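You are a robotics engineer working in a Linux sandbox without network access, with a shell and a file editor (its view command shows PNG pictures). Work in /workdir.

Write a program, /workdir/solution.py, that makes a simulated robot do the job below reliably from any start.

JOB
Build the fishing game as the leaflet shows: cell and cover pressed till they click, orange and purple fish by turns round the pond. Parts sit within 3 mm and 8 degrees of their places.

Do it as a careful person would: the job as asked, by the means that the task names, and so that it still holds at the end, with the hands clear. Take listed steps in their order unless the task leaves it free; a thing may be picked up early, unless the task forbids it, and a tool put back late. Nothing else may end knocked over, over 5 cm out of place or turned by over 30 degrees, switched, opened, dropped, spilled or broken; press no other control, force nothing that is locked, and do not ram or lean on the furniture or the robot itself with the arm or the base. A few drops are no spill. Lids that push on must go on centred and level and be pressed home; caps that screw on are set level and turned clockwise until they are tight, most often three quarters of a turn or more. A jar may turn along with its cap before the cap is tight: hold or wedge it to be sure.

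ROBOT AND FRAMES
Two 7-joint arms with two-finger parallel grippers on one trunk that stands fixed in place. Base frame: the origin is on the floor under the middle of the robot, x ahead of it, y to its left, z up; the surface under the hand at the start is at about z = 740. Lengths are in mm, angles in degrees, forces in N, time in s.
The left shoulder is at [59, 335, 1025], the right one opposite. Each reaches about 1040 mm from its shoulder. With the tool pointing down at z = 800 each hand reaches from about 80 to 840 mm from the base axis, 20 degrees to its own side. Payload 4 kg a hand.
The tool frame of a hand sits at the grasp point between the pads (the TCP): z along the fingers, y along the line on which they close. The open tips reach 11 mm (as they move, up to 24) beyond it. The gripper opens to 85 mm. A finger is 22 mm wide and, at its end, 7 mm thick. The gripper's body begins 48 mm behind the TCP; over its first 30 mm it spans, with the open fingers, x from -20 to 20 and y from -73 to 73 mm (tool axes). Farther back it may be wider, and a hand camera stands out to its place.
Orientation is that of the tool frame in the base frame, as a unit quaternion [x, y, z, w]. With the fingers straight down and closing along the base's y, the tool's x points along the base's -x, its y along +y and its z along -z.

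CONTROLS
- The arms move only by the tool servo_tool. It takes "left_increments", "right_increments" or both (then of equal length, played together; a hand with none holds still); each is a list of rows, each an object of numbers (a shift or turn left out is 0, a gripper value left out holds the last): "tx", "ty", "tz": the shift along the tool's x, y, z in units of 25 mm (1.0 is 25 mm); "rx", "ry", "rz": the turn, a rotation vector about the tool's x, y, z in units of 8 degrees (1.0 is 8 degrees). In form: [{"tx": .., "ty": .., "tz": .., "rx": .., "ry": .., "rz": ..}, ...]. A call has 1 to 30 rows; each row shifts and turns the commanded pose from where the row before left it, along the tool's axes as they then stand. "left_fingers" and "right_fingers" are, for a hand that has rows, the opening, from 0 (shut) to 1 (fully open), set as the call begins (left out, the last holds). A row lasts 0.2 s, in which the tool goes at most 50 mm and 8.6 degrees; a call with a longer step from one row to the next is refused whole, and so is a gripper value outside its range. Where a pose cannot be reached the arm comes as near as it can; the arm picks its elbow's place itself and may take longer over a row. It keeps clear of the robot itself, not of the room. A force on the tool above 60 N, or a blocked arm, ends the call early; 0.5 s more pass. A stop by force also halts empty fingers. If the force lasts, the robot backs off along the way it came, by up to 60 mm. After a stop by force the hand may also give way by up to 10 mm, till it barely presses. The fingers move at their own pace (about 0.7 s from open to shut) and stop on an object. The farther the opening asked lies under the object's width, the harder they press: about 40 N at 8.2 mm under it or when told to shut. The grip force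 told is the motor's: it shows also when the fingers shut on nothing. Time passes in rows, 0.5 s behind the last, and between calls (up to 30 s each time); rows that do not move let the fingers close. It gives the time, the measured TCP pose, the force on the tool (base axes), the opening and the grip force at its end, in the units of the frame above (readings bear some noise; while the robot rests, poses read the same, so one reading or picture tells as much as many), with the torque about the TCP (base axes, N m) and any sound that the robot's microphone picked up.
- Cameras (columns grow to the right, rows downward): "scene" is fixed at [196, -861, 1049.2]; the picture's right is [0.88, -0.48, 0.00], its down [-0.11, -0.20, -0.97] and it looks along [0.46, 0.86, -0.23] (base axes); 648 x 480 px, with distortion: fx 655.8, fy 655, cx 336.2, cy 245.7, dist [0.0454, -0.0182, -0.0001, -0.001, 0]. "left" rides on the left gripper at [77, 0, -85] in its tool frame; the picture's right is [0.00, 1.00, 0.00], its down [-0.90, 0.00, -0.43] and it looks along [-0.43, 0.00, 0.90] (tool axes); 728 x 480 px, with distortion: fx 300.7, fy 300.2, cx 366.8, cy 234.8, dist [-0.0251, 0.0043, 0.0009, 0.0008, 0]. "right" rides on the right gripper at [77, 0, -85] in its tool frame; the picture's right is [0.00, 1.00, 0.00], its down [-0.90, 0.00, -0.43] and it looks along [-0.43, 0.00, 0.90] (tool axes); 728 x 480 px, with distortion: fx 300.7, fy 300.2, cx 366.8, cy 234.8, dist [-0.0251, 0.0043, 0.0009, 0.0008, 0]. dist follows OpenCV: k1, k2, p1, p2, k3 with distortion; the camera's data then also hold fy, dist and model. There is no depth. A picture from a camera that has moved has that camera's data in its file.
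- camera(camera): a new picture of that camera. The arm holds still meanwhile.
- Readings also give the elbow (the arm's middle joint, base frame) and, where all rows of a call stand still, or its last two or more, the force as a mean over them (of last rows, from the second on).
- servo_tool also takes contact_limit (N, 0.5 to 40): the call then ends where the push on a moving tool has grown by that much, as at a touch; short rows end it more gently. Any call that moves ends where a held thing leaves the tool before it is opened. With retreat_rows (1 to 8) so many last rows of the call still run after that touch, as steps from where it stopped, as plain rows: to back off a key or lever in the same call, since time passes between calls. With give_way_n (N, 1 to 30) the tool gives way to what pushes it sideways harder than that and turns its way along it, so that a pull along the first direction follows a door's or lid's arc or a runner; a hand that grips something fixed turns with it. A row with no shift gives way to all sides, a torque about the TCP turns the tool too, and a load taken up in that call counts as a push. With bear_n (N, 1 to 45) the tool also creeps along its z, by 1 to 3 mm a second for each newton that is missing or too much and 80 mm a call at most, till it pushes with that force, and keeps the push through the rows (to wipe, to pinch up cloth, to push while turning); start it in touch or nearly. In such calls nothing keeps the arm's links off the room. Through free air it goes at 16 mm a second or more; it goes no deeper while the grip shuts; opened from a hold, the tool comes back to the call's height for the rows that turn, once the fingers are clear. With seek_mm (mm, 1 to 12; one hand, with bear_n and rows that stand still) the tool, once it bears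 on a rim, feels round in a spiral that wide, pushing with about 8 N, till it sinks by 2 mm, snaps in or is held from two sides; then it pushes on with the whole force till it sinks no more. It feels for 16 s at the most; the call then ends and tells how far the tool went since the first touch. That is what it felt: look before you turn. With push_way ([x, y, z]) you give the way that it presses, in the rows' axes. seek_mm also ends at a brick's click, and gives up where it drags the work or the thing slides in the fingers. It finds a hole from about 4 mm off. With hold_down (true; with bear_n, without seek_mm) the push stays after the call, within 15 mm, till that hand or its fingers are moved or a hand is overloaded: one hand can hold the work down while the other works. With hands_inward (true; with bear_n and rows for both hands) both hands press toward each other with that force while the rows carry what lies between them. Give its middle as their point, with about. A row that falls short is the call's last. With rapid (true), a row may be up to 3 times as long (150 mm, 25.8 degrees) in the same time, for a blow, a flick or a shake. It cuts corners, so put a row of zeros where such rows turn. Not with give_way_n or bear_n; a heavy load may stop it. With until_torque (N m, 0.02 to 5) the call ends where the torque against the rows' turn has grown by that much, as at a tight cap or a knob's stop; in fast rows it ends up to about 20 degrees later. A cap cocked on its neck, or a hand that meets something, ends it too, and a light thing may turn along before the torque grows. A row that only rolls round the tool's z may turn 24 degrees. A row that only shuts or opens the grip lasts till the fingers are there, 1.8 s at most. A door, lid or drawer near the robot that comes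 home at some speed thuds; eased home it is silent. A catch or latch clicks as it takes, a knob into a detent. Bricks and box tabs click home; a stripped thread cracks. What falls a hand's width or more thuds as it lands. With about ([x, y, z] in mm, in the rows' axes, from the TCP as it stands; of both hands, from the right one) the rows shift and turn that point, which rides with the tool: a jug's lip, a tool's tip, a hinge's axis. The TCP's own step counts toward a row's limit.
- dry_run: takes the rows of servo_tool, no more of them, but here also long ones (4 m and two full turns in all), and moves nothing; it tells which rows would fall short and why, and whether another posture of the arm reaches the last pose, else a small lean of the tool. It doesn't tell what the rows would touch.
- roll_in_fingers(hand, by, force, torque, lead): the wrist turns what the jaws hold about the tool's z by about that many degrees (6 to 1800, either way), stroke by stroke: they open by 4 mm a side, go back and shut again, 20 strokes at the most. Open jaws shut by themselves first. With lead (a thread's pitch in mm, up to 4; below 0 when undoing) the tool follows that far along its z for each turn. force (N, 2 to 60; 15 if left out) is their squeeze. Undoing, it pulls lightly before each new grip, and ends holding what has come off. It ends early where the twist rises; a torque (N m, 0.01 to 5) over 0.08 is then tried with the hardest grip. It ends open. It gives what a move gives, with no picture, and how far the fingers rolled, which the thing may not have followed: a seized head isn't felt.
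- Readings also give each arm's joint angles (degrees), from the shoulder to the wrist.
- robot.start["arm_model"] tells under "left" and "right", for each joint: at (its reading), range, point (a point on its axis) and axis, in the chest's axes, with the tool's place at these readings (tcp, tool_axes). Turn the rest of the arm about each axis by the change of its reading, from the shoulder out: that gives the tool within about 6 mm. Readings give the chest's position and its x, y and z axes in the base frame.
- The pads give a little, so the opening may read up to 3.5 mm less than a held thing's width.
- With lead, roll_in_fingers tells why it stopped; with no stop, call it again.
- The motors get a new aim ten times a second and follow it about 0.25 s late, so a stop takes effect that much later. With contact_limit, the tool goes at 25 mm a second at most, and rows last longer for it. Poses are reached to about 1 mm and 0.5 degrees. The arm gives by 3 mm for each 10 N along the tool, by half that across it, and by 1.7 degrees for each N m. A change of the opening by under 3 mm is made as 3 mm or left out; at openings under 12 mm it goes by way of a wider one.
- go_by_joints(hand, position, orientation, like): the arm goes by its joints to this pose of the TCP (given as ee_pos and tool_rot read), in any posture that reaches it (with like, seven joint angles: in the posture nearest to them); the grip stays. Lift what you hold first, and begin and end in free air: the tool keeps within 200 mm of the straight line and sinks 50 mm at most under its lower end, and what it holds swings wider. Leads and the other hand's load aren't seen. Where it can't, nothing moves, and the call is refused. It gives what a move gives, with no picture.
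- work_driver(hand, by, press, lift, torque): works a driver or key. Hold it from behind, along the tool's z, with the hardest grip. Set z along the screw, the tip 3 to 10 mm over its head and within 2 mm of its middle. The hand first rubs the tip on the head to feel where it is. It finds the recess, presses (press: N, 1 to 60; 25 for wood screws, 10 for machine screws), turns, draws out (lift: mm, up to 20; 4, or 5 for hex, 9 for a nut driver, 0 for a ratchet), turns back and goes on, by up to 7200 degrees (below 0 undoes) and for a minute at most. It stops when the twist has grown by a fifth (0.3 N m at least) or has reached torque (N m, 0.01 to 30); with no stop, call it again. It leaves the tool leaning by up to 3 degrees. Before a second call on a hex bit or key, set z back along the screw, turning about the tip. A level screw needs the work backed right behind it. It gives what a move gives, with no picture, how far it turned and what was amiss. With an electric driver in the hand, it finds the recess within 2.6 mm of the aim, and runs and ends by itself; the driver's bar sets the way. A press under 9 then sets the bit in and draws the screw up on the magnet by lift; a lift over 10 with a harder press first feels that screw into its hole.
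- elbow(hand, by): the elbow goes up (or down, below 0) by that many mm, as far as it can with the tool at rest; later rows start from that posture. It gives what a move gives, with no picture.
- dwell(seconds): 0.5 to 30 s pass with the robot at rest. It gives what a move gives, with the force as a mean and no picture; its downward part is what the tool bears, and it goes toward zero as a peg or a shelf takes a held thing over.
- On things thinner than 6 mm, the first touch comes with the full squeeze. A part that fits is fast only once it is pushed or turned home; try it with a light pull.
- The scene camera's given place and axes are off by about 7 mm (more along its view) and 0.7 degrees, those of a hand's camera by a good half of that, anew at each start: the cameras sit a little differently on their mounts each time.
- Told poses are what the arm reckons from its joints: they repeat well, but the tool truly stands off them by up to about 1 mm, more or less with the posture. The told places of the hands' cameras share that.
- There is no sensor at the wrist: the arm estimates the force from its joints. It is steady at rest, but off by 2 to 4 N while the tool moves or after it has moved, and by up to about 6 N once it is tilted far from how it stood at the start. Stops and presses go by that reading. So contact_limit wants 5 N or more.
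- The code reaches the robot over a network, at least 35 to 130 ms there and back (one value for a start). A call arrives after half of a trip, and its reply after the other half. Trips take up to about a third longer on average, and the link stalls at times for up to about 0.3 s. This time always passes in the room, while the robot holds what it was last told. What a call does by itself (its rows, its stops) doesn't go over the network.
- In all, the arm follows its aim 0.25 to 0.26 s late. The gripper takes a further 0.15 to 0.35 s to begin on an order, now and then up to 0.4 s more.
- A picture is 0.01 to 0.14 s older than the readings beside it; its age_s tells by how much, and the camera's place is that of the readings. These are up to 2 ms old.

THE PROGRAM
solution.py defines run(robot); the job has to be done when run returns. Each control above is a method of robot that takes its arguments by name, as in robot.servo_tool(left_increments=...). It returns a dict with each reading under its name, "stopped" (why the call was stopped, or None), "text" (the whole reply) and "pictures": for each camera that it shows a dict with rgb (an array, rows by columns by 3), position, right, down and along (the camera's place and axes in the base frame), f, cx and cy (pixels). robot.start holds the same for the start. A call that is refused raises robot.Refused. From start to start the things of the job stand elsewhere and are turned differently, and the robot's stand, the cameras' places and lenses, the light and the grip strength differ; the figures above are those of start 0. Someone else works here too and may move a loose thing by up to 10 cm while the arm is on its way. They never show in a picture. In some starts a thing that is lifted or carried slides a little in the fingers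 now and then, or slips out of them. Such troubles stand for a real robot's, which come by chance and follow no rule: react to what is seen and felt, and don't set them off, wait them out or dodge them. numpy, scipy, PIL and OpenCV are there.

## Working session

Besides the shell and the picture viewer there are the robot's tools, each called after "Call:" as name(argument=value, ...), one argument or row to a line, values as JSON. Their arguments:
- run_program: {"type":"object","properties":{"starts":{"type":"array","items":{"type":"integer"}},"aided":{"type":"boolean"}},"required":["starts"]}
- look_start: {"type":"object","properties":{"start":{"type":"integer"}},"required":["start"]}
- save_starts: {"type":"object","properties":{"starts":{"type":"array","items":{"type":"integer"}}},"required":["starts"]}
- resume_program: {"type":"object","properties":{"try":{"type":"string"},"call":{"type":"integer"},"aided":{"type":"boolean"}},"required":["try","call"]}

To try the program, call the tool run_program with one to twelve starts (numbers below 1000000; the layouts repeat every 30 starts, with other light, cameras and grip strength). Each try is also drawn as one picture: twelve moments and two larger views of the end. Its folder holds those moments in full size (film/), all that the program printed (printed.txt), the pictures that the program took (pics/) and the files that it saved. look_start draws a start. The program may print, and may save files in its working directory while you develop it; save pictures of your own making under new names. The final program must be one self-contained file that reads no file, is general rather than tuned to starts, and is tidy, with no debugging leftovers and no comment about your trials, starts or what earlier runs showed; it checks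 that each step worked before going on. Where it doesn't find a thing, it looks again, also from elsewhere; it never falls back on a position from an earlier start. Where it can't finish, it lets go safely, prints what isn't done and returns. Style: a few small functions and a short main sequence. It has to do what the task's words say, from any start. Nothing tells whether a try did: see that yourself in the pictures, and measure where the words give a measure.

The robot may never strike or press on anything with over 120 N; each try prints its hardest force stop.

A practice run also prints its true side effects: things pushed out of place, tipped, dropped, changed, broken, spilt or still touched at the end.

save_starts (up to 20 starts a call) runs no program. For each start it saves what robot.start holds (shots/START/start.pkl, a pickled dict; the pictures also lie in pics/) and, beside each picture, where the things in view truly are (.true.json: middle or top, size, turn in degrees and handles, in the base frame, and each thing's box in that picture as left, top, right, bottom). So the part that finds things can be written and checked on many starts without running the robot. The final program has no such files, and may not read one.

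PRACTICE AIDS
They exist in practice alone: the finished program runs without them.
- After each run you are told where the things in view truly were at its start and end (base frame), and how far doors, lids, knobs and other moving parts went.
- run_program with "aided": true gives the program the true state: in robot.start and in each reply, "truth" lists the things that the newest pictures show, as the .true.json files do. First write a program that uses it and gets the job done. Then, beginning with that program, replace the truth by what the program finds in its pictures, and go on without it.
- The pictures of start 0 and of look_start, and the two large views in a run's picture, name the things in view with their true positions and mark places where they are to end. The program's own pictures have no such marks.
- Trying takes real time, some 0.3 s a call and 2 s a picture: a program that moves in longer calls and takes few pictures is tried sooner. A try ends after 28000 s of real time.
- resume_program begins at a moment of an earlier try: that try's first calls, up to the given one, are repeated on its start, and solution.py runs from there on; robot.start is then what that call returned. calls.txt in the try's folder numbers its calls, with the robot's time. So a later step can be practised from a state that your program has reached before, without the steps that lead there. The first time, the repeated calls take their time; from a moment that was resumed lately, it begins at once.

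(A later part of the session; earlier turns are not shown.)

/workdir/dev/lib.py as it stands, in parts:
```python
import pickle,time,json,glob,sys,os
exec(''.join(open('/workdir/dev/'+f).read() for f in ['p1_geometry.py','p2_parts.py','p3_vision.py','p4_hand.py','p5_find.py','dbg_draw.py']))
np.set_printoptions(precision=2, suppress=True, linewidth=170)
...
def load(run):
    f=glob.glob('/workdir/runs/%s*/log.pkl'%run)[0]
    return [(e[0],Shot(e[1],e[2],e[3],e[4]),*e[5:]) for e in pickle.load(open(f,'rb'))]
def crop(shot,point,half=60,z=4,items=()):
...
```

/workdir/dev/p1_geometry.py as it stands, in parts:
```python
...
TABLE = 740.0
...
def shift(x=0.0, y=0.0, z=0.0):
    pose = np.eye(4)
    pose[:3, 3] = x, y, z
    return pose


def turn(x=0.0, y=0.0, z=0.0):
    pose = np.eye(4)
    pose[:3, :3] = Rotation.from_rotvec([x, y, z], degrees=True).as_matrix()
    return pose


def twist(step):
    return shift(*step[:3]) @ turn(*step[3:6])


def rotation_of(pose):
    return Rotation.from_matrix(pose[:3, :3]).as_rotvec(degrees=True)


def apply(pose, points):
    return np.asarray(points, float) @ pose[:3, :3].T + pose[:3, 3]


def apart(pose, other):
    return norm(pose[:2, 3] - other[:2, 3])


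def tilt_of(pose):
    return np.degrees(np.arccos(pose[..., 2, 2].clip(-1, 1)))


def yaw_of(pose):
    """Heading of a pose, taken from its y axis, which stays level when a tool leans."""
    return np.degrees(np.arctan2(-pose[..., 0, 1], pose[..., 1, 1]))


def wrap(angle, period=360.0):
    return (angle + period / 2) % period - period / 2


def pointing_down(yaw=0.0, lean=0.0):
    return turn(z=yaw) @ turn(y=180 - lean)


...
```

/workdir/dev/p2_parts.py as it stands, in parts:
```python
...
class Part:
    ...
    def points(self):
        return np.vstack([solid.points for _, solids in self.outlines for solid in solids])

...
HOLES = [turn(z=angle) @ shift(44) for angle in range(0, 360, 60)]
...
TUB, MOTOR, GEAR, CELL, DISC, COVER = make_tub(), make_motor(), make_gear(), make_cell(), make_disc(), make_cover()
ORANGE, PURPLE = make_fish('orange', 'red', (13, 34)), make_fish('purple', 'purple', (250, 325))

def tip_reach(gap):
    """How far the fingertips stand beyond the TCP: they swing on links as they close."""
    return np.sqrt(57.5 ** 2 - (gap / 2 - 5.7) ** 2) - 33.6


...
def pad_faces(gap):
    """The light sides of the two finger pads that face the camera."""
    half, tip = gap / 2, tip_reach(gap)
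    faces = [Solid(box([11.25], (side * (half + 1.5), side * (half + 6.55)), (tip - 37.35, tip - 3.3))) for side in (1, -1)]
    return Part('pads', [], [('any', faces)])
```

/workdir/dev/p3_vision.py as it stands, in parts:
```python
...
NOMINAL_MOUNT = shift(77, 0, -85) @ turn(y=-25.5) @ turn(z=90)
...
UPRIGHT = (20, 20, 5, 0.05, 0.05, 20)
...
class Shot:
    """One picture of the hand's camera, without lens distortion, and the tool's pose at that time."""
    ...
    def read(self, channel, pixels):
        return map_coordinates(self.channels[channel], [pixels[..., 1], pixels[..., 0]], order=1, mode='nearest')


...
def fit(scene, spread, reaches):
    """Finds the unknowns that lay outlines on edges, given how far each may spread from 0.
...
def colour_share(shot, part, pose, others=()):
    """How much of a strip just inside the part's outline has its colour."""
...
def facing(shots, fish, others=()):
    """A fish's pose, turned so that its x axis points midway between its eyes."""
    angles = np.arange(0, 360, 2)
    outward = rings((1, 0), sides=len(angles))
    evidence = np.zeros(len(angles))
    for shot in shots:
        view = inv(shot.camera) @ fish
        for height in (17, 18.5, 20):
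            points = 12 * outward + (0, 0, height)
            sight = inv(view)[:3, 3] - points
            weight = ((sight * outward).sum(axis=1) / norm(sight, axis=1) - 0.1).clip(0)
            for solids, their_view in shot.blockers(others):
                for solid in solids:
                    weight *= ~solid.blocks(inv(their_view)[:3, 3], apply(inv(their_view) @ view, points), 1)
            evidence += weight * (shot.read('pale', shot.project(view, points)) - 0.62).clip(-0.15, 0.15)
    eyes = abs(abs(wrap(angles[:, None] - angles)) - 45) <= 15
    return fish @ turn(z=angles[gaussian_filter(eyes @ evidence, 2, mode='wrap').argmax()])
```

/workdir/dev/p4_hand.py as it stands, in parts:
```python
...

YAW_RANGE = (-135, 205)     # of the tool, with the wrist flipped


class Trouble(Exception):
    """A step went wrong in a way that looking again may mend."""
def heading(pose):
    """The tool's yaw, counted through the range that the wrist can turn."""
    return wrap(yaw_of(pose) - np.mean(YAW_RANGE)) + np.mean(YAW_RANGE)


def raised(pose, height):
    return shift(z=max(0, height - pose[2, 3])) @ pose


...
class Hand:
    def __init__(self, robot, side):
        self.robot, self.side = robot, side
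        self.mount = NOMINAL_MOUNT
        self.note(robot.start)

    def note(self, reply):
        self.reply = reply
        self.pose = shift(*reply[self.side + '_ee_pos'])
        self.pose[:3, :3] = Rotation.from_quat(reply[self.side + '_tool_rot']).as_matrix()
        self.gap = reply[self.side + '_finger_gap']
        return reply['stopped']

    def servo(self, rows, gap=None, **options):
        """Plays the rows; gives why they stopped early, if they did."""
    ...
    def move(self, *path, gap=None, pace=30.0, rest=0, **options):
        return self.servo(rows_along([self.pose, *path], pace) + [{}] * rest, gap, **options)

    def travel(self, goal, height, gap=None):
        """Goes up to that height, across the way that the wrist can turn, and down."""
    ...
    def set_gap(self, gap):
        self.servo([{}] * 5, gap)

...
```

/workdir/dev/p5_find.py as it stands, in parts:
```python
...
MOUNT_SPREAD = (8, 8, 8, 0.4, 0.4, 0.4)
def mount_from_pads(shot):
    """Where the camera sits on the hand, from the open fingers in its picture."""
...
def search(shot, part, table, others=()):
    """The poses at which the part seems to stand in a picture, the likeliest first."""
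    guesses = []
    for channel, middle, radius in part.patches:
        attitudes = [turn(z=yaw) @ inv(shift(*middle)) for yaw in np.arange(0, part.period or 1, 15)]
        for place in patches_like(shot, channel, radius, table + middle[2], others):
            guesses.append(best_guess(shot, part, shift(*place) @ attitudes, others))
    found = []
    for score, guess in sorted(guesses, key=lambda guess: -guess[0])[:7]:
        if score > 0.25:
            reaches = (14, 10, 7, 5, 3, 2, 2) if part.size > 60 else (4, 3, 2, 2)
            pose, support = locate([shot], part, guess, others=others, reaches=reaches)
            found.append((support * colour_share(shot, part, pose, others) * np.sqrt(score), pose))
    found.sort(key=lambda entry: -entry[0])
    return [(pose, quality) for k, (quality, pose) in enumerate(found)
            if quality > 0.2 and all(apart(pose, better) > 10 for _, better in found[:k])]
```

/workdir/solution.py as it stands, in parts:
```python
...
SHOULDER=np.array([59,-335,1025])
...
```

View /workdir/v/a.png

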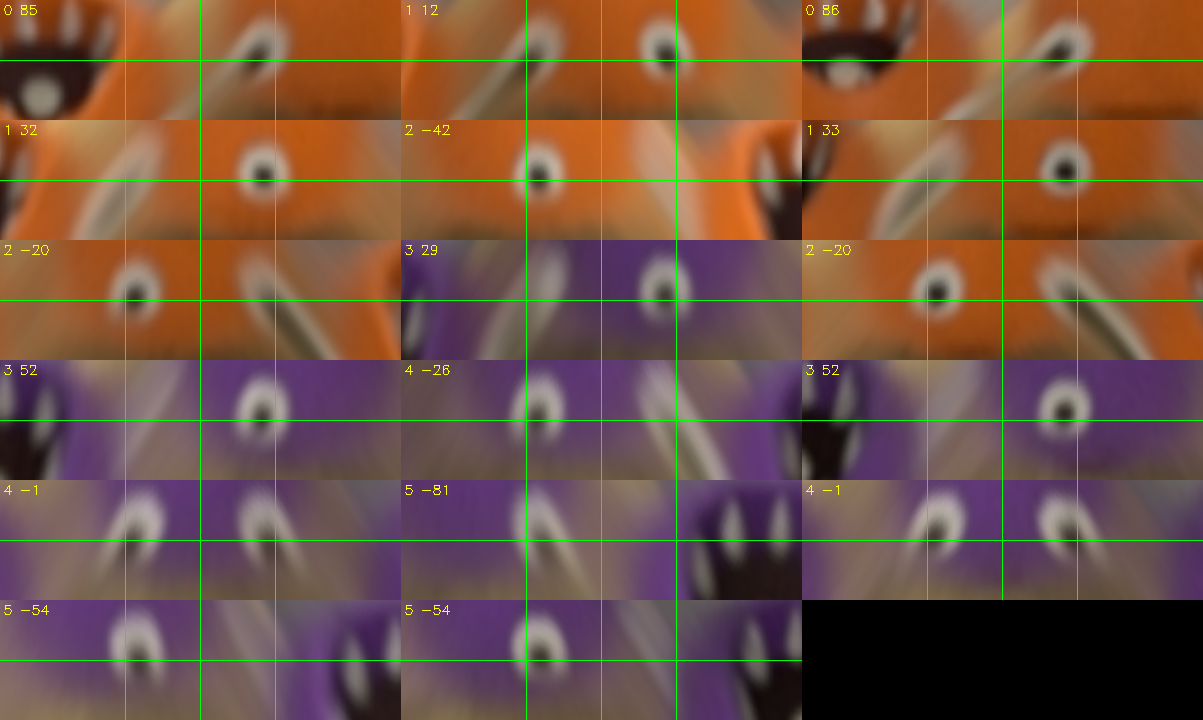

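```bash
cd /workdir/dev; python - <<'EOF'
s=open('p3_vision.py').read()
s=s.replace("for height in (17, 18.5, 20):","for height in (18.5, 19.5, 20.5, 21.5):").replace("norm(sight, axis=1) - 0.1).clip(0)","norm(sight, axis=1) - 0.2).clip(0)").replace("- 45) <= 15","- 38) <= 14")
open('p3_vision.py','w').write(s)
s=open('p5_find.py').read()
s=s.replace("return [(pose, quality) for k,","return [pose for k,").replace("if quality > 0.2 and","if quality > 0.4 and")
open('p5_find.py','w').write(s)
s=open('p4_hand.py').read()
s=s.replace("""YAW_RANGE = (-135, 205)     # of the tool, with the wrist flipped
""","""SHOULDER = np.array([59, -335, 1025])
REACH = 700                 # from the shoulder to the wrist, at ease
YAW_RANGE = (-135, 205)     # of the tool, with the wrist flipped
""")
s=s.replace("""def raised(""","""def bearing(place):
    return np.degrees(np.arctan2(place[1] - SHOULDER[1], place[0] - SHOULDER[0]))


def stretch(tool):
    return norm((tool @ (0, 0, -310, 1))[..., :3] - SHOULDER, axis=-1)


def strain(tool):
    \"\"\"How awkward the tool's poses are; 1000 or more where the arm can't take them.\"\"\"
    place = tool[..., :3, 3].T
    twisted, leaning, beyond = abs(heading(tool) - bearing(place) - 10), tilt_of(tool @ turn(y=180)), stretch(tool) - REACH
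    return 0.03 * twisted + leaning + beyond.clip(0) + 1000 * ((twisted > 150) | (leaning > 55) | (beyond > 22))


def viewpoint(target, distance, yaw=0.0, lean=0.0):
    \"\"\"The tool's pose from which the camera sees the target, tipped toward the shoulder as far as needed.\"\"\"
    way = bearing(target)
    for tip in range(0, 45, 2):
        attitude = turn(z=way) @ turn(y=-tip) @ turn(z=yaw - way) @ pointing_down(0, lean)
        tool = shift(*(target - apply(attitude @ NOMINAL_MOUNT, (0, 0, distance)))) @ attitude
        if stretch(tool) < REACH:
            break
    return tool


def raised(""")
s=s.replace("""        self.mount = NOMINAL_MOUNT
""","""        self.mount, self.clicks = NOMINAL_MOUNT, 0
""")
s=s.replace("""        return reply['stopped']
""","""        self.clicks += any(sound in str(reply.get('heard')) for sound in ('snap', 'click'))
        return reply['stopped']
""")
open('p4_hand.py','w').write(s)
EOF
cat > p6_build.py <<'EOF'
# ---------------------------------------------------------------- the bench

LOOKOUTS = [(570, -330, 0), (620, 10, 30), (450, -130, 0), (700, -200, 0), (600, -470, -30), (500, 130, 30),
            (600, -300, 70), (620, 0, -40)]     # x and y of the spot looked at, and the tool's yaw


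class Bench:
    """The hand, and what it has seen of the table and the game so far."""

    def __init__(self, hand):
        self.hand, self.table, self.lookouts = hand, TABLE, list(LOOKOUTS)
        self.tub = None
        self.fitted = []        # (part, its pose on the tub)
        self.load = None        # (part, its pose in the hand)

    def others(self):
        """The known (part, pose) that can hide another."""
        known = [(part, self.tub @ seat) for part, seat in self.fitted]
        return known + ([(self.load[0], self.hand.pose @ self.load[1])] if self.load else [])

    def go(self, goal, gap=None):
        """Travels with the fingers, and what they hold, above all parts on the table."""
        hanging = 30 if self.load is None else (apply(self.hand.pose @ self.load[1], self.load[0].points)[:, 2] * -1 + self.hand.pose[2, 3]).max()
        self.hand.travel(goal, self.table + 50 + max(hanging, 28), gap)

    def look(self, target, distance, yaw, lean=0.0):
        self.go(viewpoint(np.asarray(target, float), distance, yaw, lean), None if self.load else 85)
        return self.hand.shoot()


def sightings(bench, part):
    """Looks from one place after another, and yields the poses at which the part seems to stand."""
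    for lookout in list(bench.lookouts):
        shot = bench.look((*lookout[:2], bench.table), 300, lookout[2])
        found = [pose for pose in search(shot, part, bench.table, bench.others())
                 if all(other is not part or apart(pose, place) > 18 for other, place in bench.others())]
        if part in FISH:
            found.sort(key=lambda pose: -norm(pose[:2, 3] - SHOULDER[:2]))
        for pose in found[:3]:
            bench.lookouts.sort(key=lambda other: other != lookout)
            yield pose


def two_views(bench, part, pose):
    middle = apply(pose, part.points.mean(axis=0))
    yaws = bearing(middle) + np.array([-45, 45])
    yaws = yaws[np.argsort(abs(yaws - heading(bench.hand.pose)))]
    return [bench.look(middle, 170 + 0.2 * part.size, yaw, 15 if part in FISH else 5) for yaw in yaws]


def find(bench, part):
    """The pose of a loose part, measured from two sides."""
    for guess in sightings(bench, part):
        shots, others = two_views(bench, part, guess), bench.others()
        near = [pose for pose in search(shots[-1], part, guess[2, 3], others) if apart(pose, guess) < 10 + part.size / 3]
        pose, support = locate(shots, part, near[0] if near else guess, UPRIGHT, others)
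        if support > 0.55 and min(colour_share(shot, part, pose, others) for shot in shots) > 0.6:
            return facing(shots, pose, others) if part in FISH else pose
    raise Trouble(f'the {part.name} is nowhere to be seen')


def track_tub(bench, shots):
    """Updates the tub's pose from new pictures; tells whether it was where it was thought to be."""
    pose, support = locate(shots, TUB, bench.tub, others=bench.others())
    if support > 0.6:
        bench.tub = pose
    return support > 0.6


def find_tub(bench):
    for guess in sightings(bench, TUB):
        bench.tub = guess
        return
    raise Trouble('the tub is nowhere to be seen')


def calibrate(bench):
    """Measures the camera's mount, the table's height and the tub's pose together."""
    hand, tub = bench.hand, find(bench, TUB)
    shots = [bench.look(apply(tub, (35, 0, 10)), 200, yaw, lean) for yaw, lean in ((-45, 0), (45, 25), (135, 0))]
    pads = pad_faces(hand.gap)

    def scene(x):
        mount, pose = hand.mount @ twist(x[:6]), tub @ twist([*x[6:9], 0, 0, x[9]])
        return [entry for shot in shots for entry in
                ((shot, TUB, inv(shot.tool @ mount) @ pose, [(shot.fingers, inv(mount))]), (shot, pads, inv(mount), []))]

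    x, counts = fit(scene, [*MOUNT_SPREAD, 5, 5, 5, 5], (8, 5, 3, 2, 2))
    if any(on_edge < 0.6 * in_view for (on_edge, in_view), in counts[::2]):
        raise Trouble('the views of the tub do not agree')
    hand.mount, bench.tub = hand.mount @ twist(x[:6]), tub @ twist([*x[6:9], 0, 0, x[9]])
    bench.table = bench.tub[2, 3]


# ---------------------------------------------------------------- taking and fitting

def plan(part, pose, seats):
    """Chooses the grip that strains the arm least at both ends.

    Gives the seat, the turn about z by which the part counts as lying otherwise, and the tool's pose on it then.
    """
    grips = np.array([shift(z=8 * abs(np.sin(np.radians(lean)))) @ grip @ turn(y=lean) @ shift(z=-tip_reach(part.width))
                      for grip in part.grips for lean in range(-30, 31, 2)])
    options = []
    for spin in np.arange(-180, 180, part.period or 15) if part.period < 360 else [0]:
        taking = strain(pose @ turn(z=spin) @ grips) + (10 * abs(spin) if part in FISH else 0)
        for seat in seats:
            cost = taking + strain(seat @ grips) + 0.02 * abs(wrap(yaw_of(seat) - yaw_of(pose) - spin))
            options.append((cost.min(), seat, turn(z=spin), grips[cost.argmin()]))
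    return min(options, key=lambda option: option[0])[1:]


def pick(bench, part, pose, grip):
    hand = bench.hand
    above = part.points[:, 2].max() - (grip @ (0, 0, tip_reach(part.width), 1))[2] + 14
    bench.go(shift(z=above) @ pose @ grip, part.width + (10 if part in FISH else 14))
    hand.set_gap(part.width + (10 if part in FISH else 14))
    seen, support = locate([hand.shoot()], part, pose, (5, 5, 0.1, 0.05, 0.05, 5 if part.period else 0.05), bench.others(), (4, 3, 2, 2))
    if support < 0.45:
        raise Trouble(f'the {part.name} is no longer where it was')
    goal = seen @ grip
    if hand.move(shift(z=7) @ goal, pace=5, contact_limit=8) or hand.move(goal, pace=3, contact_limit=8):
        raise Trouble(f'the fingers met something on their way to the {part.name}')
    hand.set_gap(part.width - 9)
    if abs(hand.gap - part.width) > 2.5:
        raise Trouble(f'the fingers did not close on the {part.name}')
    held = inv(hand.pose) @ seen
    bench.load = part, shift(y=-apply(held, (grip @ (0, 0, tip_reach(part.width), 1))[:3])[1]) @ held
    if hand.move(shift(z=15) @ hand.pose, pace=5):
        raise Trouble(f'the {part.name} did not come along')


def track_load(bench, shot):
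    """Updates the held part's pose in the hand."""
    (part, held), hand = bench.load, bench.hand
    pads = hand.pose @ shift(z=tip_reach(part.width) - 3)
    spread = (2, 0.4, 0.15, 0.3, 0.3, 1 if part.period else 0.05)
    pose, support = locate([shot], part, hand.pose @ held, spread, reaches=(4, 3, 2, 2), axes=pads)
    if support < 0.4 or abs(hand.gap - part.width) > 3:
        raise Trouble(f'the {part.name} has slipped')
    bench.load = part, inv(hand.pose) @ pose


def aim(bench, seat):
    """Brings the held part over its seat on the tub, and sights both; gives the tool's pose that seats it."""
    part = bench.load[0]
    for _ in range(6):
        before = bench.tub @ seat @ inv(bench.load[1])
        bench.go(shift(z=part.entry + 14) @ before)
        shot = bench.hand.shoot()
        track_load(bench, shot)
        if not track_tub(bench, [shot]):
            find_tub(bench)
        elif apart(before, goal := bench.tub @ seat @ inv(bench.load[1])) < 3:
            return goal
    raise Trouble(f'the {part.name} could not be brought over its seat')


def insert(bench, seat):
    """Lowers the held part into its seat, feeling round about where it meets a rim, and lets go."""
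    part, hand = bench.load[0], bench.hand
    for x, y in ((0, 0), (0, 0), (1, 0), (-1, 0), (0, 1), (0, -1), (2, 0), (-2, 0)):
        goal = aim(bench, seat)
        goal = shift(*apply(turn(z=yaw_of(goal)), (x, y, 0))) @ goal
        hand.move(shift(z=part.entry + 7) @ goal, pace=4, rest=1, contact_limit=8)
        hand.move(shift(z=part.entry + 2) @ goal, pace=3, rest=1, contact_limit=8)
        hand.move(shift(z=-3) @ goal, pace=1.5, contact_limit=6)
        if hand.pose[2, 3] - goal[2, 3] < part.proud + 2.5:
            return let_go(bench)
    raise Trouble(f'the {part.name} does not go into its seat')


def let_go(bench):
    hand = bench.hand
    hand.set_gap(hand.gap + 6)
    bench.load = None
    hand.move(shift(z=25) @ hand.pose, pace=8)


def press(bench, part, seat):
    """Presses a part with the shut fingertips, harder and harder until it clicks."""
    hand = bench.hand
    goal = bench.tub @ seat @ part.button @ shift(z=-tip_reach(0))
    bench.go(shift(z=part.proud + 12) @ goal, 0)
    hand.set_gap(0)
    if not track_tub(bench, [hand.shoot()]):
        raise Trouble('the tub has moved')
    goal, clicks = bench.tub @ seat @ part.button @ shift(z=-tip_reach(0)), hand.clicks
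    hand.move(shift(z=part.proud + 4) @ goal, pace=3, rest=1)
    hand.move(goal, pace=2, contact_limit=6)
    for force in (12, 22, 32, 42):
        if hand.clicks == clicks:
            hand.servo([{}] * 7, bear_n=force)
    hand.move(shift(z=25) @ hand.pose, pace=10)
    return hand.clicks > clicks


def inspect(bench, part, seat):
    """Where the part lies against its seat, seen from two sides."""
    for _ in range(3):
        shots = two_views(bench, part, bench.tub @ seat)
        pose, support = locate(shots, TUB, bench.tub, others=bench.others() + [(part, bench.tub @ seat)])
        if support > 0.6:
            bench.tub = pose
            spread = (3, 3, 3, 2, 2, 5 if part.period else 0.05)
            pose, support = locate(shots, part, bench.tub @ seat, spread, bench.others(), (5, 3, 2, 2))
            if support < 0.45:
                raise Trouble(f'the {part.name} is not in its seat')
            return inv(bench.tub @ seat) @ (facing(shots, pose, bench.others()) if part in FISH else pose)
        find_tub(bench)
    raise Trouble('the tub does not keep its place')


def install(bench, part, seats):
    pose = find(bench, part)
    seat, spin, grip = plan(part, pose, [bench.tub @ seat for seat in seats])
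    seat = inv(bench.tub) @ seat
    pick(bench, part, pose @ spin, grip)
    insert(bench, seat)
    if part.proud:
        print('  clicked', press(bench, part, seat))
    off = inspect(bench, part, seat)
    print('  OFF', part.name, P(off))
    bench.fitted.append((part, seat))


def attempt(step, bench, *arguments):
    for _ in range(4):
        try:
            return step(bench, *arguments)
        except Trouble as trouble:
            print(f'Trouble: {trouble}')
            if bench.load and abs(bench.hand.gap - bench.load[0].width) < 3:
                raise
            bench.load = None
            bench.hand.move(shift(z=25) @ bench.hand.pose, pace=8)
    raise Trouble('too many')


def get_ready(robot):
    left, hand = Hand(robot, 'left'), Hand(robot, 'right')
    hand.mount, _ = mount_from_pads(hand.shoot())
    left.move(shift(480, 300, 1050) @ pointing_down())
    hand.move(shift(560, -300, 1050) @ pointing_down())
    hand.note(robot.go_by_joints(hand='right', position=[560, -300, 1050], orientation=[0, 1, 0, 0],
                                 like=[-24, 45, -50, 75, -135, -75, -30]))
    return hand


def run(robot):
    bench = Bench(get_ready(robot))
    attempt(calibrate, bench)
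    for part in (MOTOR, GEAR, CELL, DISC, COVER):
        attempt(install, bench, part, [part.seat])
    for fish, holes in ((ORANGE, HOLES[0::2]), (PURPLE, HOLES[1::2])):
        for _ in range(3):
            seats = [DISC.seat @ hole @ fish.seat for hole in holes]
            attempt(install, bench, fish, [seat for seat in seats if all(apart(seat, taken) > 1 for _, taken in bench.fitted)])
    bench.look(apply(bench.tub, (35, 0, 10)), 260, 0)
EOF
sed -i "s/^ORANGE, PURPLE = make_fish/FISH = ORANGE, PURPLE = make_fish/" p2_parts.py
cat > trailer.py <<'EOF'


# ================= development only
import pickle, traceback
np.set_printoptions(precision=2, suppress=True, linewidth=170)
def P(pose): return np.r_[pose[:3,3], rotation_of(pose)]
def TP(pose): return np.r_[pose[:3,3], yaw_of(pose)]
LOG=[]; STATE={'truth':[], 'calls':0, 'stack':[]}
NAMES={'tub':'game tub','motor':'game motor','gear':'drive gear','cell':'red cell','disc':'pond disc','cover':'motor cover','orange fish':'orange fish','purple fish':'purple fish'}
def truth_near(part,pose):
    c=[t for t in STATE['truth'] if t['name']==NAMES.get(part.name)]
    if not c: return ''
    t=min(c,key=lambda t:norm(np.array(t['centre'][:2])-pose[:2,3]))
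    mid=apply(pose,{'tub':(30,0,14.3),'motor':(10.7,0,6.8),'gear':(0,0,6.3),'cell':(0,0,6.3),'disc':(0,0,13.3),'cover':(0,0,9.4)}.get(part.name,(0,0,14.5)))
    return f"truth-est {np.array(t['centre'])-mid} yaw {wrap(t['yaw']+{'cell':90,'orange fish':-90,'purple fish':-90}.get(part.name,0)-yaw_of(pose)):.0f} tilt {t['tilt']}/{tilt_of(pose):.0f}"
class Spy:
    def __init__(s,r): s.r=r; s.start=r.start; s.Refused=r.Refused
    def __getattr__(s,name):
        f=getattr(s.r,name)
        def call(**kw):
            out=f(**kw); STATE['calls']+=name!='dry_run'; STATE['time']=out.get('time',STATE.get('time'))
            if name=='camera':
                t=out.get('truth') or []; STATE['truth']=t['things'] if isinstance(t,dict) else t; STATE['picture']=out['pictures'].get('right')
            if out.get('heard'): print('    HEARD',out['heard'],'call',STATE['calls'])
            if out.get('stopped') and 'as was asked' not in out['stopped']: print('    STOP',out['stopped'][:200],'call',STATE['calls'],STATE['stack'])
            return out
        return call
_shoot=Hand.shoot
def shoot(self):
    s=_shoot(self); s.index=len(LOG); b=STATE.get('bench')
    LOG.append(('/'.join(STATE['stack']),STATE['picture'],s.tool,s.gap,s.mount,STATE['truth'],b and b.load and (b.load[0].name,b.load[1]),b and b.tub)); return s
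Hand.shoot=shoot
_locate=locate
def locate(shots,part,guess,*a,**k):
    p,s=_locate(shots,part,guess,*a,**k)
    if 'search' not in STATE['stack']: print(f"    {'/'.join(STATE['stack'][1:])} #{shots[-1].index} {part.name} {s:.2f} moved {P(inv(guess)@p)}",truth_near(part,p))
    return p,s
def traced(name):
    f=globals()[name]
    def g(*a,**k):
        if a and isinstance(a[0],Bench): STATE['bench']=a[0]
        if name=='install': print(f"== {a[1].name} t={STATE['time']} call {STATE['calls']}")
        if name=='let_go' and a[0].load: h=a[0].hand; print('    let go at',P(inv(a[0].tub)@h.pose@a[0].load[1]),'F',h.reply['right_force'])
        STATE['stack'].append(name)
        try: out=f(*a,**k)
        finally: STATE['stack'].pop()
        if name=='find': print('    found',TP(out),truth_near(a[1],out))
        if name=='calibrate': print('    mount',P(inv(NOMINAL_MOUNT)@a[0].hand.mount),'tub',TP(a[0].tub))
        if name=='pick': h=a[0].hand; print('    picked: tool yaw %.0f lean %.0f gap %.1f'%(heading(h.pose),tilt_of(h.pose@turn(y=180)),h.gap))
        return out
    globals()[name]=g
for n in 'install calibrate find search pick aim insert press inspect track_load track_tub find_tub let_go set_down'.split():
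    if n in globals(): traced(n)
_run=run
def run(robot):
    try: _run(Spy(robot))
    except Exception: traceback.print_exc(file=__import__('sys').stdout)
    finally:
        for i,e in enumerate(LOG):
            p=dict(e[1]); p['rgb']=cv2.imencode('.png',p['rgb'])[1]; LOG[i]=(e[0],p,*e[2:])
        pickle.dump(LOG,open('log.pkl','wb'))
EOF
cat > mk.sh <<'EOF'
cd /workdir/dev
cat p1_geometry.py p2_parts.py p3_vision.py p4_hand.py p5_find.py p6_build.py > ../solution.py
if [ "$1" != clean ]; then cat trailer.py $1 >> ../solution.py; fi
cd ..; python -c "import solution" && wc -l solution.py
EOF
python - <<'EOF'
s=open('lib.py').read()
s=s.replace("'p5_find.py',","'p5_find.py','p6_build.py',")
s=s.replace("    return [(e[0],Shot(e[1],e[2],e[3],e[4]),*e[5:]) for e in pickle.load(open(f,'rb'))]","""    L=pickle.load(open(f,'rb'))
    class Lazy:
        def __len__(s): return len(L)
        def __getitem__(s,i):
            e=L[i]; p=dict(e[1])
            if p['rgb'].ndim<3: p['rgb']=cv2.imdecode(p['rgb'],1)
            return (e[0],Shot(p,e[2],e[3],e[4]),*e[5:])
        raw=L
    return Lazy()""")
open('lib.py','w').write(s)
EOF
sh mk.sh; df -h /workdir | tail -1
```

```text
884 solution.py
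/dev/vda        252G  1.9G   80G   3% /
```

Call:
run_program(
  starts=[1,2,3],
  aided=true,
)

```text
start 1: the program ran to its end; ended at 558 s after 317 calls; force stops 0; side effects: none; picture: runs/010_start1/film.png
truly, at the start (base frame, mm): game tub middle [589.0, -126.0, 755.0], turned -91.0 degrees; game motor middle [542.0, -259.0, 748.0], turned -5.0 degrees; drive gear middle [526.0, -356.0, 747.0], turned -91.0 degrees; pond disc middle [559.0, 140.0, 754.0], turned -72.0 degrees; orange fish middle [730.0, 140.0, 759.0], turned -140.0 degrees; purple fish middle [730.0, 8.0, 759.0], turned -115.0 degrees; orange fish middle [730.0, 96.0, 759.0], turned -90.0 degrees; purple fish middle [730.0, -36.0, 759.0], turned -65.0 degrees; orange fish middle [730.0, 52.0, 759.0], turned -40.0 degrees; purple fish middle [730.0, -80.0, 759.0], turned -15.0 degrees; red cell middle [574.0, -420.0, 747.0], turned -107.0 degrees; motor cover middle [680.0, -301.0, 750.0], turned -107.0 degrees; black lever middle [575.0, 289.0, 763.0], turned -90.0 degrees; white plunger middle [575.0, 340.0, 757.0], turned 90.0 degrees; labelled cover middle [675.0, 315.0, 754.0], turned -90.0 degrees; open housing middle [615.0, 480.0, 754.0], turned -90.0 degrees
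truly, at the end (base frame, mm): game tub middle [589.0, -127.0, 755.0], turned -91.0 degrees; game motor middle [574.0, -193.0, 754.0], turned -1.0 degrees; drive gear middle [589.0, -176.0, 759.0], turned -91.0 degrees; pond disc middle [590.0, -97.0, 766.0], turned -91.0 degrees; orange fish middle [553.0, -74.0, 761.0], turned -103.0 degrees; purple fish middle [552.0, -118.0, 761.0], turned -64.0 degrees; orange fish middle [589.0, -141.0, 761.0], turned -1.0 degrees; purple fish middle [627.0, -120.0, 761.0], turned 57.0 degrees; orange fish middle [628.0, -76.0, 761.0], turned 119.0 degrees; purple fish middle [591.0, -53.0, 761.0], turned 180.0 degrees; motor cover middle [588.0, -198.0, 760.0], turned -91.0 degrees; black lever middle [575.0, 289.0, 763.0], turned -90.0 degrees; white plunger middle [575.0, 340.0, 757.0], turned 90.0 degrees; fishing game leaflet middle [900.0, -194.0, 873.0], turned -87.0 degrees; labelled cover middle [675.0, 315.0, 754.0], turned -90.0 degrees; open housing middle [615.0, 480.0, 754.0], turned -90.0 degrees
 -0.   -0.04] truth-est [-0.66  0.73 -0.67] yaw -0 tilt 0/0
    let go at [ 21.74 -38.28   5.14   0.01   0.23 -59.91] F [-1.9, -0.3, 0.4]
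    inspect #78 tub 1.00 moved [ 0.08  0.25 -0.19  0.01  0.01  0.08] truth-est [-0.94  0.82 -0.48] yaw -0 tilt 0/0
    inspect #78 purple fish 1.00 moved [-0.74 -0.62 -0.44 -0.12  0.85  0.  ] truth-est [-1.13  0.45  0.14] yaw -3 tilt 0/1
  OFF purple fish [-0.74 -0.62 -0.44 -0.14  0.85 -2.  ]
== purple fish t=456.5 call 263
    find #81 purple fish 0.87 moved [-2.96  0.59  3.12  0.   -0.    2.09] truth-est [-0.4   0.    0.08] yaw -149 tilt 0/0
    found [ 730.4   -36.    744.42 -154.28] truth-est [-0.4   0.    0.08] yaw -1 tilt 0/0
    pick #82 purple fish 0.96 moved [ 0.09 -0.22  0.01 -0.    0.    0.  ] truth-est [-0.23 -0.16  0.08] yaw -1 tilt 0/0
    picked: tool yaw 26 lean 6 gap 24.0
    insert/aim/track_load #83 purple fish 0.90 moved [ 0.43  0.03  0.05  0.   -0.21  0.  ] truth-est [-0.24  0.4   0.13] yaw -1 tilt 1/1
    insert/aim/track_tub #83 tub 1.00 moved [-0.18 -0.21 -0.   -0.01  0.   -0.01] truth-est [-0.73  0.63 -0.47] yaw -0 tilt 0/0
    let go at [21.96 37.71  5.03 -0.3  -0.06 59.73] F [-0.2, 1.4, 3.6]
    inspect #85 tub 1.00 moved [ 0.12 -0.07 -0.08  0.01  0.01 -0.06] truth-est [-0.62  0.75 -0.39] yaw -0 tilt 0/0
    inspect #85 purple fish 0.97 moved [-0.02  0.81 -0.43  0.25 -0.64  0.  ] truth-est [-0.07 -0.32  0.05] yaw -1 tilt 0/1
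  OFF purple fish [-0.02  0.81 -0.43  0.25 -0.64  0.  ]
== purple fish t=500.2 call 287
    find #90 purple fish 0.88 moved [-0.66 -2.93  2.91  0.   -0.   -1.81] truth-est [-0.38 -0.04  0.26] yaw -99 tilt 0/0
    found [ 730.38  -79.96  744.24 -105.78] truth-est [-0.38 -0.04  0.26] yaw 1 tilt 0/0
    pick #91 purple fish 0.97 moved [ 0.04 -0.23  0.02  0.    0.    0.  ] truth-est [-0.14 -0.06  0.24] yaw 1 tilt 0/0
    picked: tool yaw 179 lean 4 gap 23.7
    insert/aim/track_load #92 purple fish 0.97 moved [-0.18  0.49  0.08  0.16  0.07  0.  ] truth-est [0.58 0.51 0.07] yaw 1 tilt 0/0
    insert/aim/track_tub #92 tub 1.00 moved [ 0.11 -0.07  0.13  0.01 -0.01  0.13] truth-est [-0.61  0.86 -0.52] yaw -0 tilt 0/0
    let go at [-44.26  -0.22   5.07  -0.03   0.03 179.9 ] F [-1.8, -0.1, 4.5]
    inspect #94 tub 1.00 moved [ 0.1   0.07 -0.04 -0.    0.01 -0.06] truth-est [-0.64  0.96 -0.48] yaw -0 tilt 0/0
    inspect #94 purple fish 1.00 moved [ 0.97 -0.79 -0.48 -0.72 -0.55 -0.  ] truth-est [-0.44  0.15  0.05] yaw 1 tilt 0/1
  OFF purple fish [ 0.97 -0.79 -0.48 -0.72 -0.55 -0.  ]

start 2: the program ran to its end; ended at 513 s after 303 calls; force stops 0; side effects: none; picture: runs/010_start2/film.png
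truly, at the start (base frame, mm): game tub middle [591.0, -124.0, 755.0], turned -87.0 degrees; game motor middle [553.0, -275.0, 748.0], turned -12.0 degrees; drive gear middle [640.0, -278.0, 747.0], turned -97.0 degrees; pond disc middle [516.0, 126.0, 754.0], turned -80.0 degrees; orange fish middle [730.0, 140.0, 759.0], turned -140.0 degrees; purple fish middle [730.0, 8.0, 759.0], turned -115.0 degrees; orange fish middle [730.0, 96.0, 759.0], turned -90.0 degrees; purple fish middle [730.0, -36.0, 759.0], turned -65.0 degrees; orange fish middle [730.0, 52.0, 759.0], turned -40.0 degrees; purple fish middle [730.0, -80.0, 759.0], turned -15.0 degrees; red cell middle [480.0, -392.0, 747.0], turned -112.0 degrees; motor cover middle [664.0, -354.0, 750.0], turned -64.0 degrees; black lever middle [575.0, 289.0, 763.0], turned -90.0 degrees; white plunger middle [575.0, 340.0, 757.0], turned 90.0 degrees; labelled cover middle [675.0, 315.0, 754.0], turned -90.0 degrees; open housing middle [615.0, 480.0, 754.0], turned -90.0 degrees
truly, at the end (base frame, mm): game tub middle [591.0, -125.0, 755.0], turned -87.0 degrees; game motor middle [581.0, -191.0, 754.0], turned 2.0 degrees; drive gear middle [594.0, -174.0, 759.0], turned -103.0 degrees; pond disc middle [589.0, -95.0, 766.0], turned -87.0 degrees; orange fish middle [549.0, -75.0, 761.0], turned -116.0 degrees; purple fish middle [552.0, -119.0, 761.0], turned -57.0 degrees; orange fish middle [626.0, -71.0, 761.0], turned 126.0 degrees; purple fish middle [587.0, -52.0, 761.0], turned -176.0 degrees; orange fish middle [592.0, -138.0, 761.0], turned 3.0 degrees; purple fish middle [629.0, -115.0, 761.0], turned 65.0 degrees; motor cover middle [595.0, -195.0, 760.0], turned -87.0 degrees; black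 lever middle [575.0, 289.0, 763.0], turned -90.0 degrees; white plunger middle [575.0, 340.0, 757.0], turned 90.0 degrees; labelled cover middle [675.0, 315.0, 754.0], turned -90.0 degrees; fishing game leaflet middle [906.0, -8.0, 873.0], turned -91.0 degrees; open housing middle [615.0, 480.0, 754.0], turned -90.0 degrees
  0.    0.09] truth-est [ 0.29 -0.42 -0.74] yaw -0 tilt 0/0
    let go at [ 21.3  -38.4    5.34   0.17   0.17 -59.85] F [-1.5, -1.9, 4.1]
    inspect #74 tub 0.99 moved [ 0.03  0.43  0.07  0.02 -0.   -0.07] truth-est [-0.1  -0.41 -0.82] yaw -0 tilt 0/0
    inspect #74 purple fish 0.94 moved [-0.76 -0.94 -0.66  0.33  0.48 -0.  ] truth-est [-0.59 -0.58 -0.  ] yaw -1 tilt 0/1
  OFF purple fish [-0.76 -0.94 -0.66  0.33  0.48 -0.  ]
== purple fish t=427.2 call 253
    find #77 purple fish 0.87 moved [-3.4   0.56  3.44  0.   -0.   13.71] truth-est [-0.11 -0.5  -0.59] yaw -156 tilt 0/0
    found [ 730.11  -35.5   745.09 -155.34] truth-est [-0.11 -0.5  -0.59] yaw 0 tilt 0/0
    pick #78 purple fish 0.89 moved [ 0.47 -0.03  0.   -0.    0.    0.  ] truth-est [ 0.33 -0.33 -0.59] yaw 0 tilt 0/0
    picked: tool yaw 25 lean 6 gap 24.1
    insert/aim/track_load #79 purple fish 0.90 moved [ 0.49  0.06  0.04 -0.04 -0.22  0.  ] truth-est [-0.17 -1.1  -0.53] yaw 0 tilt 0/0
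    insert/aim/track_tub #79 tub 1.00 moved [ 0.22 -0.13  0.12 -0.    0.   -1.38] truth-est [ 0.73 -0.15 -0.94] yaw 1 tilt 0/0
    let go at [-44.03   0.3    5.29   0.38  -0.27 180.  ] F [-0.2, -0.9, 2.9]
    inspect #81 tub 0.98 moved [-0.04  0.13 -0.09  0.    0.01  1.42] truth-est [-0.14 -0.23 -0.84] yaw -0 tilt 0/0
    inspect #81 purple fish 1.00 moved [-0.81 -1.9  -0.34 -0.46 -0.03  0.  ] truth-est [ 0.04 -0.39 -0.42] yaw -1 tilt 0/1
  OFF purple fish [-0.81 -1.9  -0.34 -0.46 -0.04 -2.  ]
== purple fish t=469.8 call 277
    find #84 purple fish 0.82 moved [-3.29  1.85  3.5   0.   -0.   -0.45] truth-est [ 0.07 -0.66 -0.59] yaw -110 tilt 0/0
    found [ 729.93  -79.34  745.09 -107.12] truth-est [ 0.07 -0.66 -0.59] yaw 2 tilt 0/0
    pick #85 purple fish 1.00 moved [ 0.24  0.05 -0.01  0.    0.   -0.  ] truth-est [ 0.1  -0.41 -0.58] yaw 2 tilt 0/0
    picked: tool yaw 28 lean 4 gap 24.1
    insert/aim/track_load #86 purple fish 0.77 moved [-0.1   0.29  0.09 -0.15 -0.09  0.  ] truth-est [ 0.31 -0.12  0.03] yaw 2 tilt 0/0
    insert/aim/track_tub #86 tub 1.00 moved [-0.12 -0.18  0.11 -0.   -0.    0.  ] truth-est [ 0.05 -0.34 -0.95] yaw -0 tilt 0/0
    let go at [21.69 38.02  4.89  0.08  0.52 60.04] F [-1.7, -1.5, 4.2]
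    inspect #88 tub 1.00 moved [-0.13  0.   -0.2   0.01 -0.01 -0.04] truth-est [ 0.08 -0.47 -0.75] yaw -0 tilt 0/0
    inspect #88 purple fish 0.95 moved [ 0.12  0.54 -0.47  0.27 -0.43  0.  ] truth-est [ 0.24 -0.91 -0.25] yaw 2 tilt 0/1
  OFF purple fish [ 0.12  0.54 -0.47  0.27 -0.43  0.  ]

start 3: the program ran to its end; ended at 568 s after 325 calls; force stops 0; side effects: none; picture: runs/010_start3/film.png
truly, at the start (base frame, mm): game tub middle [570.0, -117.0, 755.0], turned -72.0 degrees; game motor middle [572.0, -268.0, 748.0], turned -1.0 degrees; drive gear middle [447.0, -279.0, 747.0], turned -93.0 degrees; pond disc middle [531.0, 107.0, 754.0], turned -93.0 degrees; orange fish middle [730.0, 140.0, 759.0], turned -140.0 degrees; purple fish middle [730.0, 8.0, 759.0], turned -115.0 degrees; orange fish middle [730.0, 96.0, 759.0], turned -90.0 degrees; purple fish middle [730.0, -36.0, 759.0], turned -65.0 degrees; orange fish middle [730.0, 52.0, 759.0], turned -40.0 degrees; purple fish middle [730.0, -80.0, 759.0], turned -15.0 degrees; red cell middle [611.0, -410.0, 747.0], turned -76.0 degrees; motor cover middle [658.0, -299.0, 750.0], turned -96.0 degrees; black lever middle [575.0, 289.0, 763.0], turned -90.0 degrees; white plunger middle [575.0, 340.0, 757.0], turned 90.0 degrees; labelled cover middle [675.0, 315.0, 754.0], turned -90.0 degrees; open housing middle [615.0, 480.0, 754.0], turned -90.0 degrees
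truly, at the end (base frame, mm): game tub middle [570.0, -118.0, 755.0], turned -72.0 degrees; game motor middle [577.0, -184.0, 754.0], turned 19.0 degrees; drive gear middle [585.0, -165.0, 759.0], turned -94.0 degrees; pond disc middle [562.0, -90.0, 766.0], turned -132.0 degrees; orange fish middle [519.0, -80.0, 761.0], turned -100.0 degrees; purple fish middle [549.0, -48.0, 761.0], turned -163.0 degrees; orange fish middle [575.0, -131.0, 761.0], turned 17.0 degrees; purple fish middle [532.0, -123.0, 761.0], turned -43.0 degrees; orange fish middle [591.0, -57.0, 761.0], turned 136.0 degrees; purple fish middle [605.0, -100.0, 761.0], turned 80.0 degrees; motor cover middle [592.0, -186.0, 760.0], turned -72.0 degrees; black lever middle [575.0, 289.0, 763.0], turned -90.0 degrees; white plunger middle [575.0, 340.0, 757.0], turned 90.0 degrees; labelled cover middle [675.0, 315.0, 754.0], turned -90.0 degrees; fishing game leaflet middle [899.0, -183.0, 873.0], turned -92.0 degrees; open housing middle [615.0, 480.0, 754.0], turned -90.0 degrees
4  0.48  0.11  0.    0.    0.1 ] truth-est [-0.84  1.09 -0.42] yaw 0 tilt 0/0
    let go at [-44.16   0.59   4.94  -0.08  -0.03 179.73] F [-1.7, -0.6, 5.0]
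    inspect #80 tub 1.00 moved [ 0.3  -0.41 -0.12 -0.01  0.    0.07] truth-est [-0.57  1.5  -0.3 ] yaw 0 tilt 0/0
    inspect #80 purple fish 1.00 moved [-0.06 -1.28 -0.4  -0.13 -0.03 -0.  ] truth-est [0.04 0.79 0.19] yaw -1 tilt 0/0
  OFF purple fish [-0.06 -1.28 -0.4  -0.13 -0.03 -2.  ]
== purple fish t=482.8 call 275
    find #83 purple fish 0.89 moved [-2.81  2.19  3.29  0.   -0.   13.45] truth-est [-0.21  0.35  0.33] yaw 174 tilt 0/0
    found [ 730.21  -36.35  744.17 -155.2 ] truth-est [-0.21  0.35  0.33] yaw 0 tilt 0/0
    pick #84 purple fish 0.90 moved [-0.09 -0.2   0.01 -0.    0.   -0.  ] truth-est [-0.21  0.13  0.32] yaw 0 tilt 0/0
    picked: tool yaw 25 lean 6 gap 24.0
    insert/aim/track_load #85 purple fish 0.87 moved [ 0.36 -0.    0.08  0.01 -0.24 -0.  ] truth-est [0.03 0.94 1.34] yaw 0 tilt 0/0
    insert/aim/track_tub #85 tub 1.00 moved [-0.3   0.08  0.04  0.01  0.    0.  ] truth-est [-0.56  1.19 -0.34] yaw 0 tilt 0/0
    let go at [ 22.44 -37.86   4.83  -0.15   0.07 -60.29] F [-1.4, -0.6, 1.3]
    inspect #87 tub 1.00 moved [ 0.03  0.2  -0.12  0.01 -0.01 -0.07] truth-est [-0.73  1.16 -0.22] yaw 0 tilt 0/0
    inspect #87 purple fish 0.91 moved [-0.62  0.96 -0.4   0.21  0.26 -0.  ] truth-est [-0.05  0.46  0.3 ] yaw 0 tilt 0/0
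  OFF purple fish [-0.62  0.96 -0.4   0.21  0.26 -0.  ]
== purple fish t=523.0 call 299
    find #90 purple fish 0.81 moved [-3.81  0.45  3.47  0.   -0.    4.65] truth-est [-0.25  0.35  0.16] yaw -96 tilt 0/0
    found [ 730.25  -80.35  744.34 -107.2 ] truth-est [-0.25  0.35  0.16] yaw 2 tilt 0/0
    pick #91 purple fish 1.00 moved [-0.08 -0.12  0.    0.    0.    0.  ] truth-est [-0.16  0.24  0.16] yaw 2 tilt 0/0
    picked: tool yaw 28 lean 4 gap 24.0
    insert/aim/track_load #92 purple fish 0.79 moved [ 0.07  0.02  0.09 -0.14 -0.13  0.  ] truth-est [0.22 0.71 0.66] yaw 2 tilt 1/0
    insert/aim/track_tub #92 tub 1.00 moved [ 0.36  0.05  0.09 -0.   -0.    0.02] truth-est [-0.9   1.49 -0.32] yaw 0 tilt 0/0
    let go at [22.08 38.78  5.12  0.07  0.32 59.79] F [-0.4, -0.6, 3.7]
    inspect #94 tub 1.00 moved [-0.12 -0.42 -0.07  0.01 -0.02  0.13] truth-est [-0.53  1.48 -0.26] yaw -0 tilt 0/0
    inspect #94 purple fish 0.92 moved [ 0.86 -0.33 -0.31  0.19 -0.21  0.  ] truth-est [0.01 0.6  0.13] yaw 2 tilt 0/0
  OFF purple fish [ 0.86 -0.33 -0.31  0.19 -0.21  0.  ]
```

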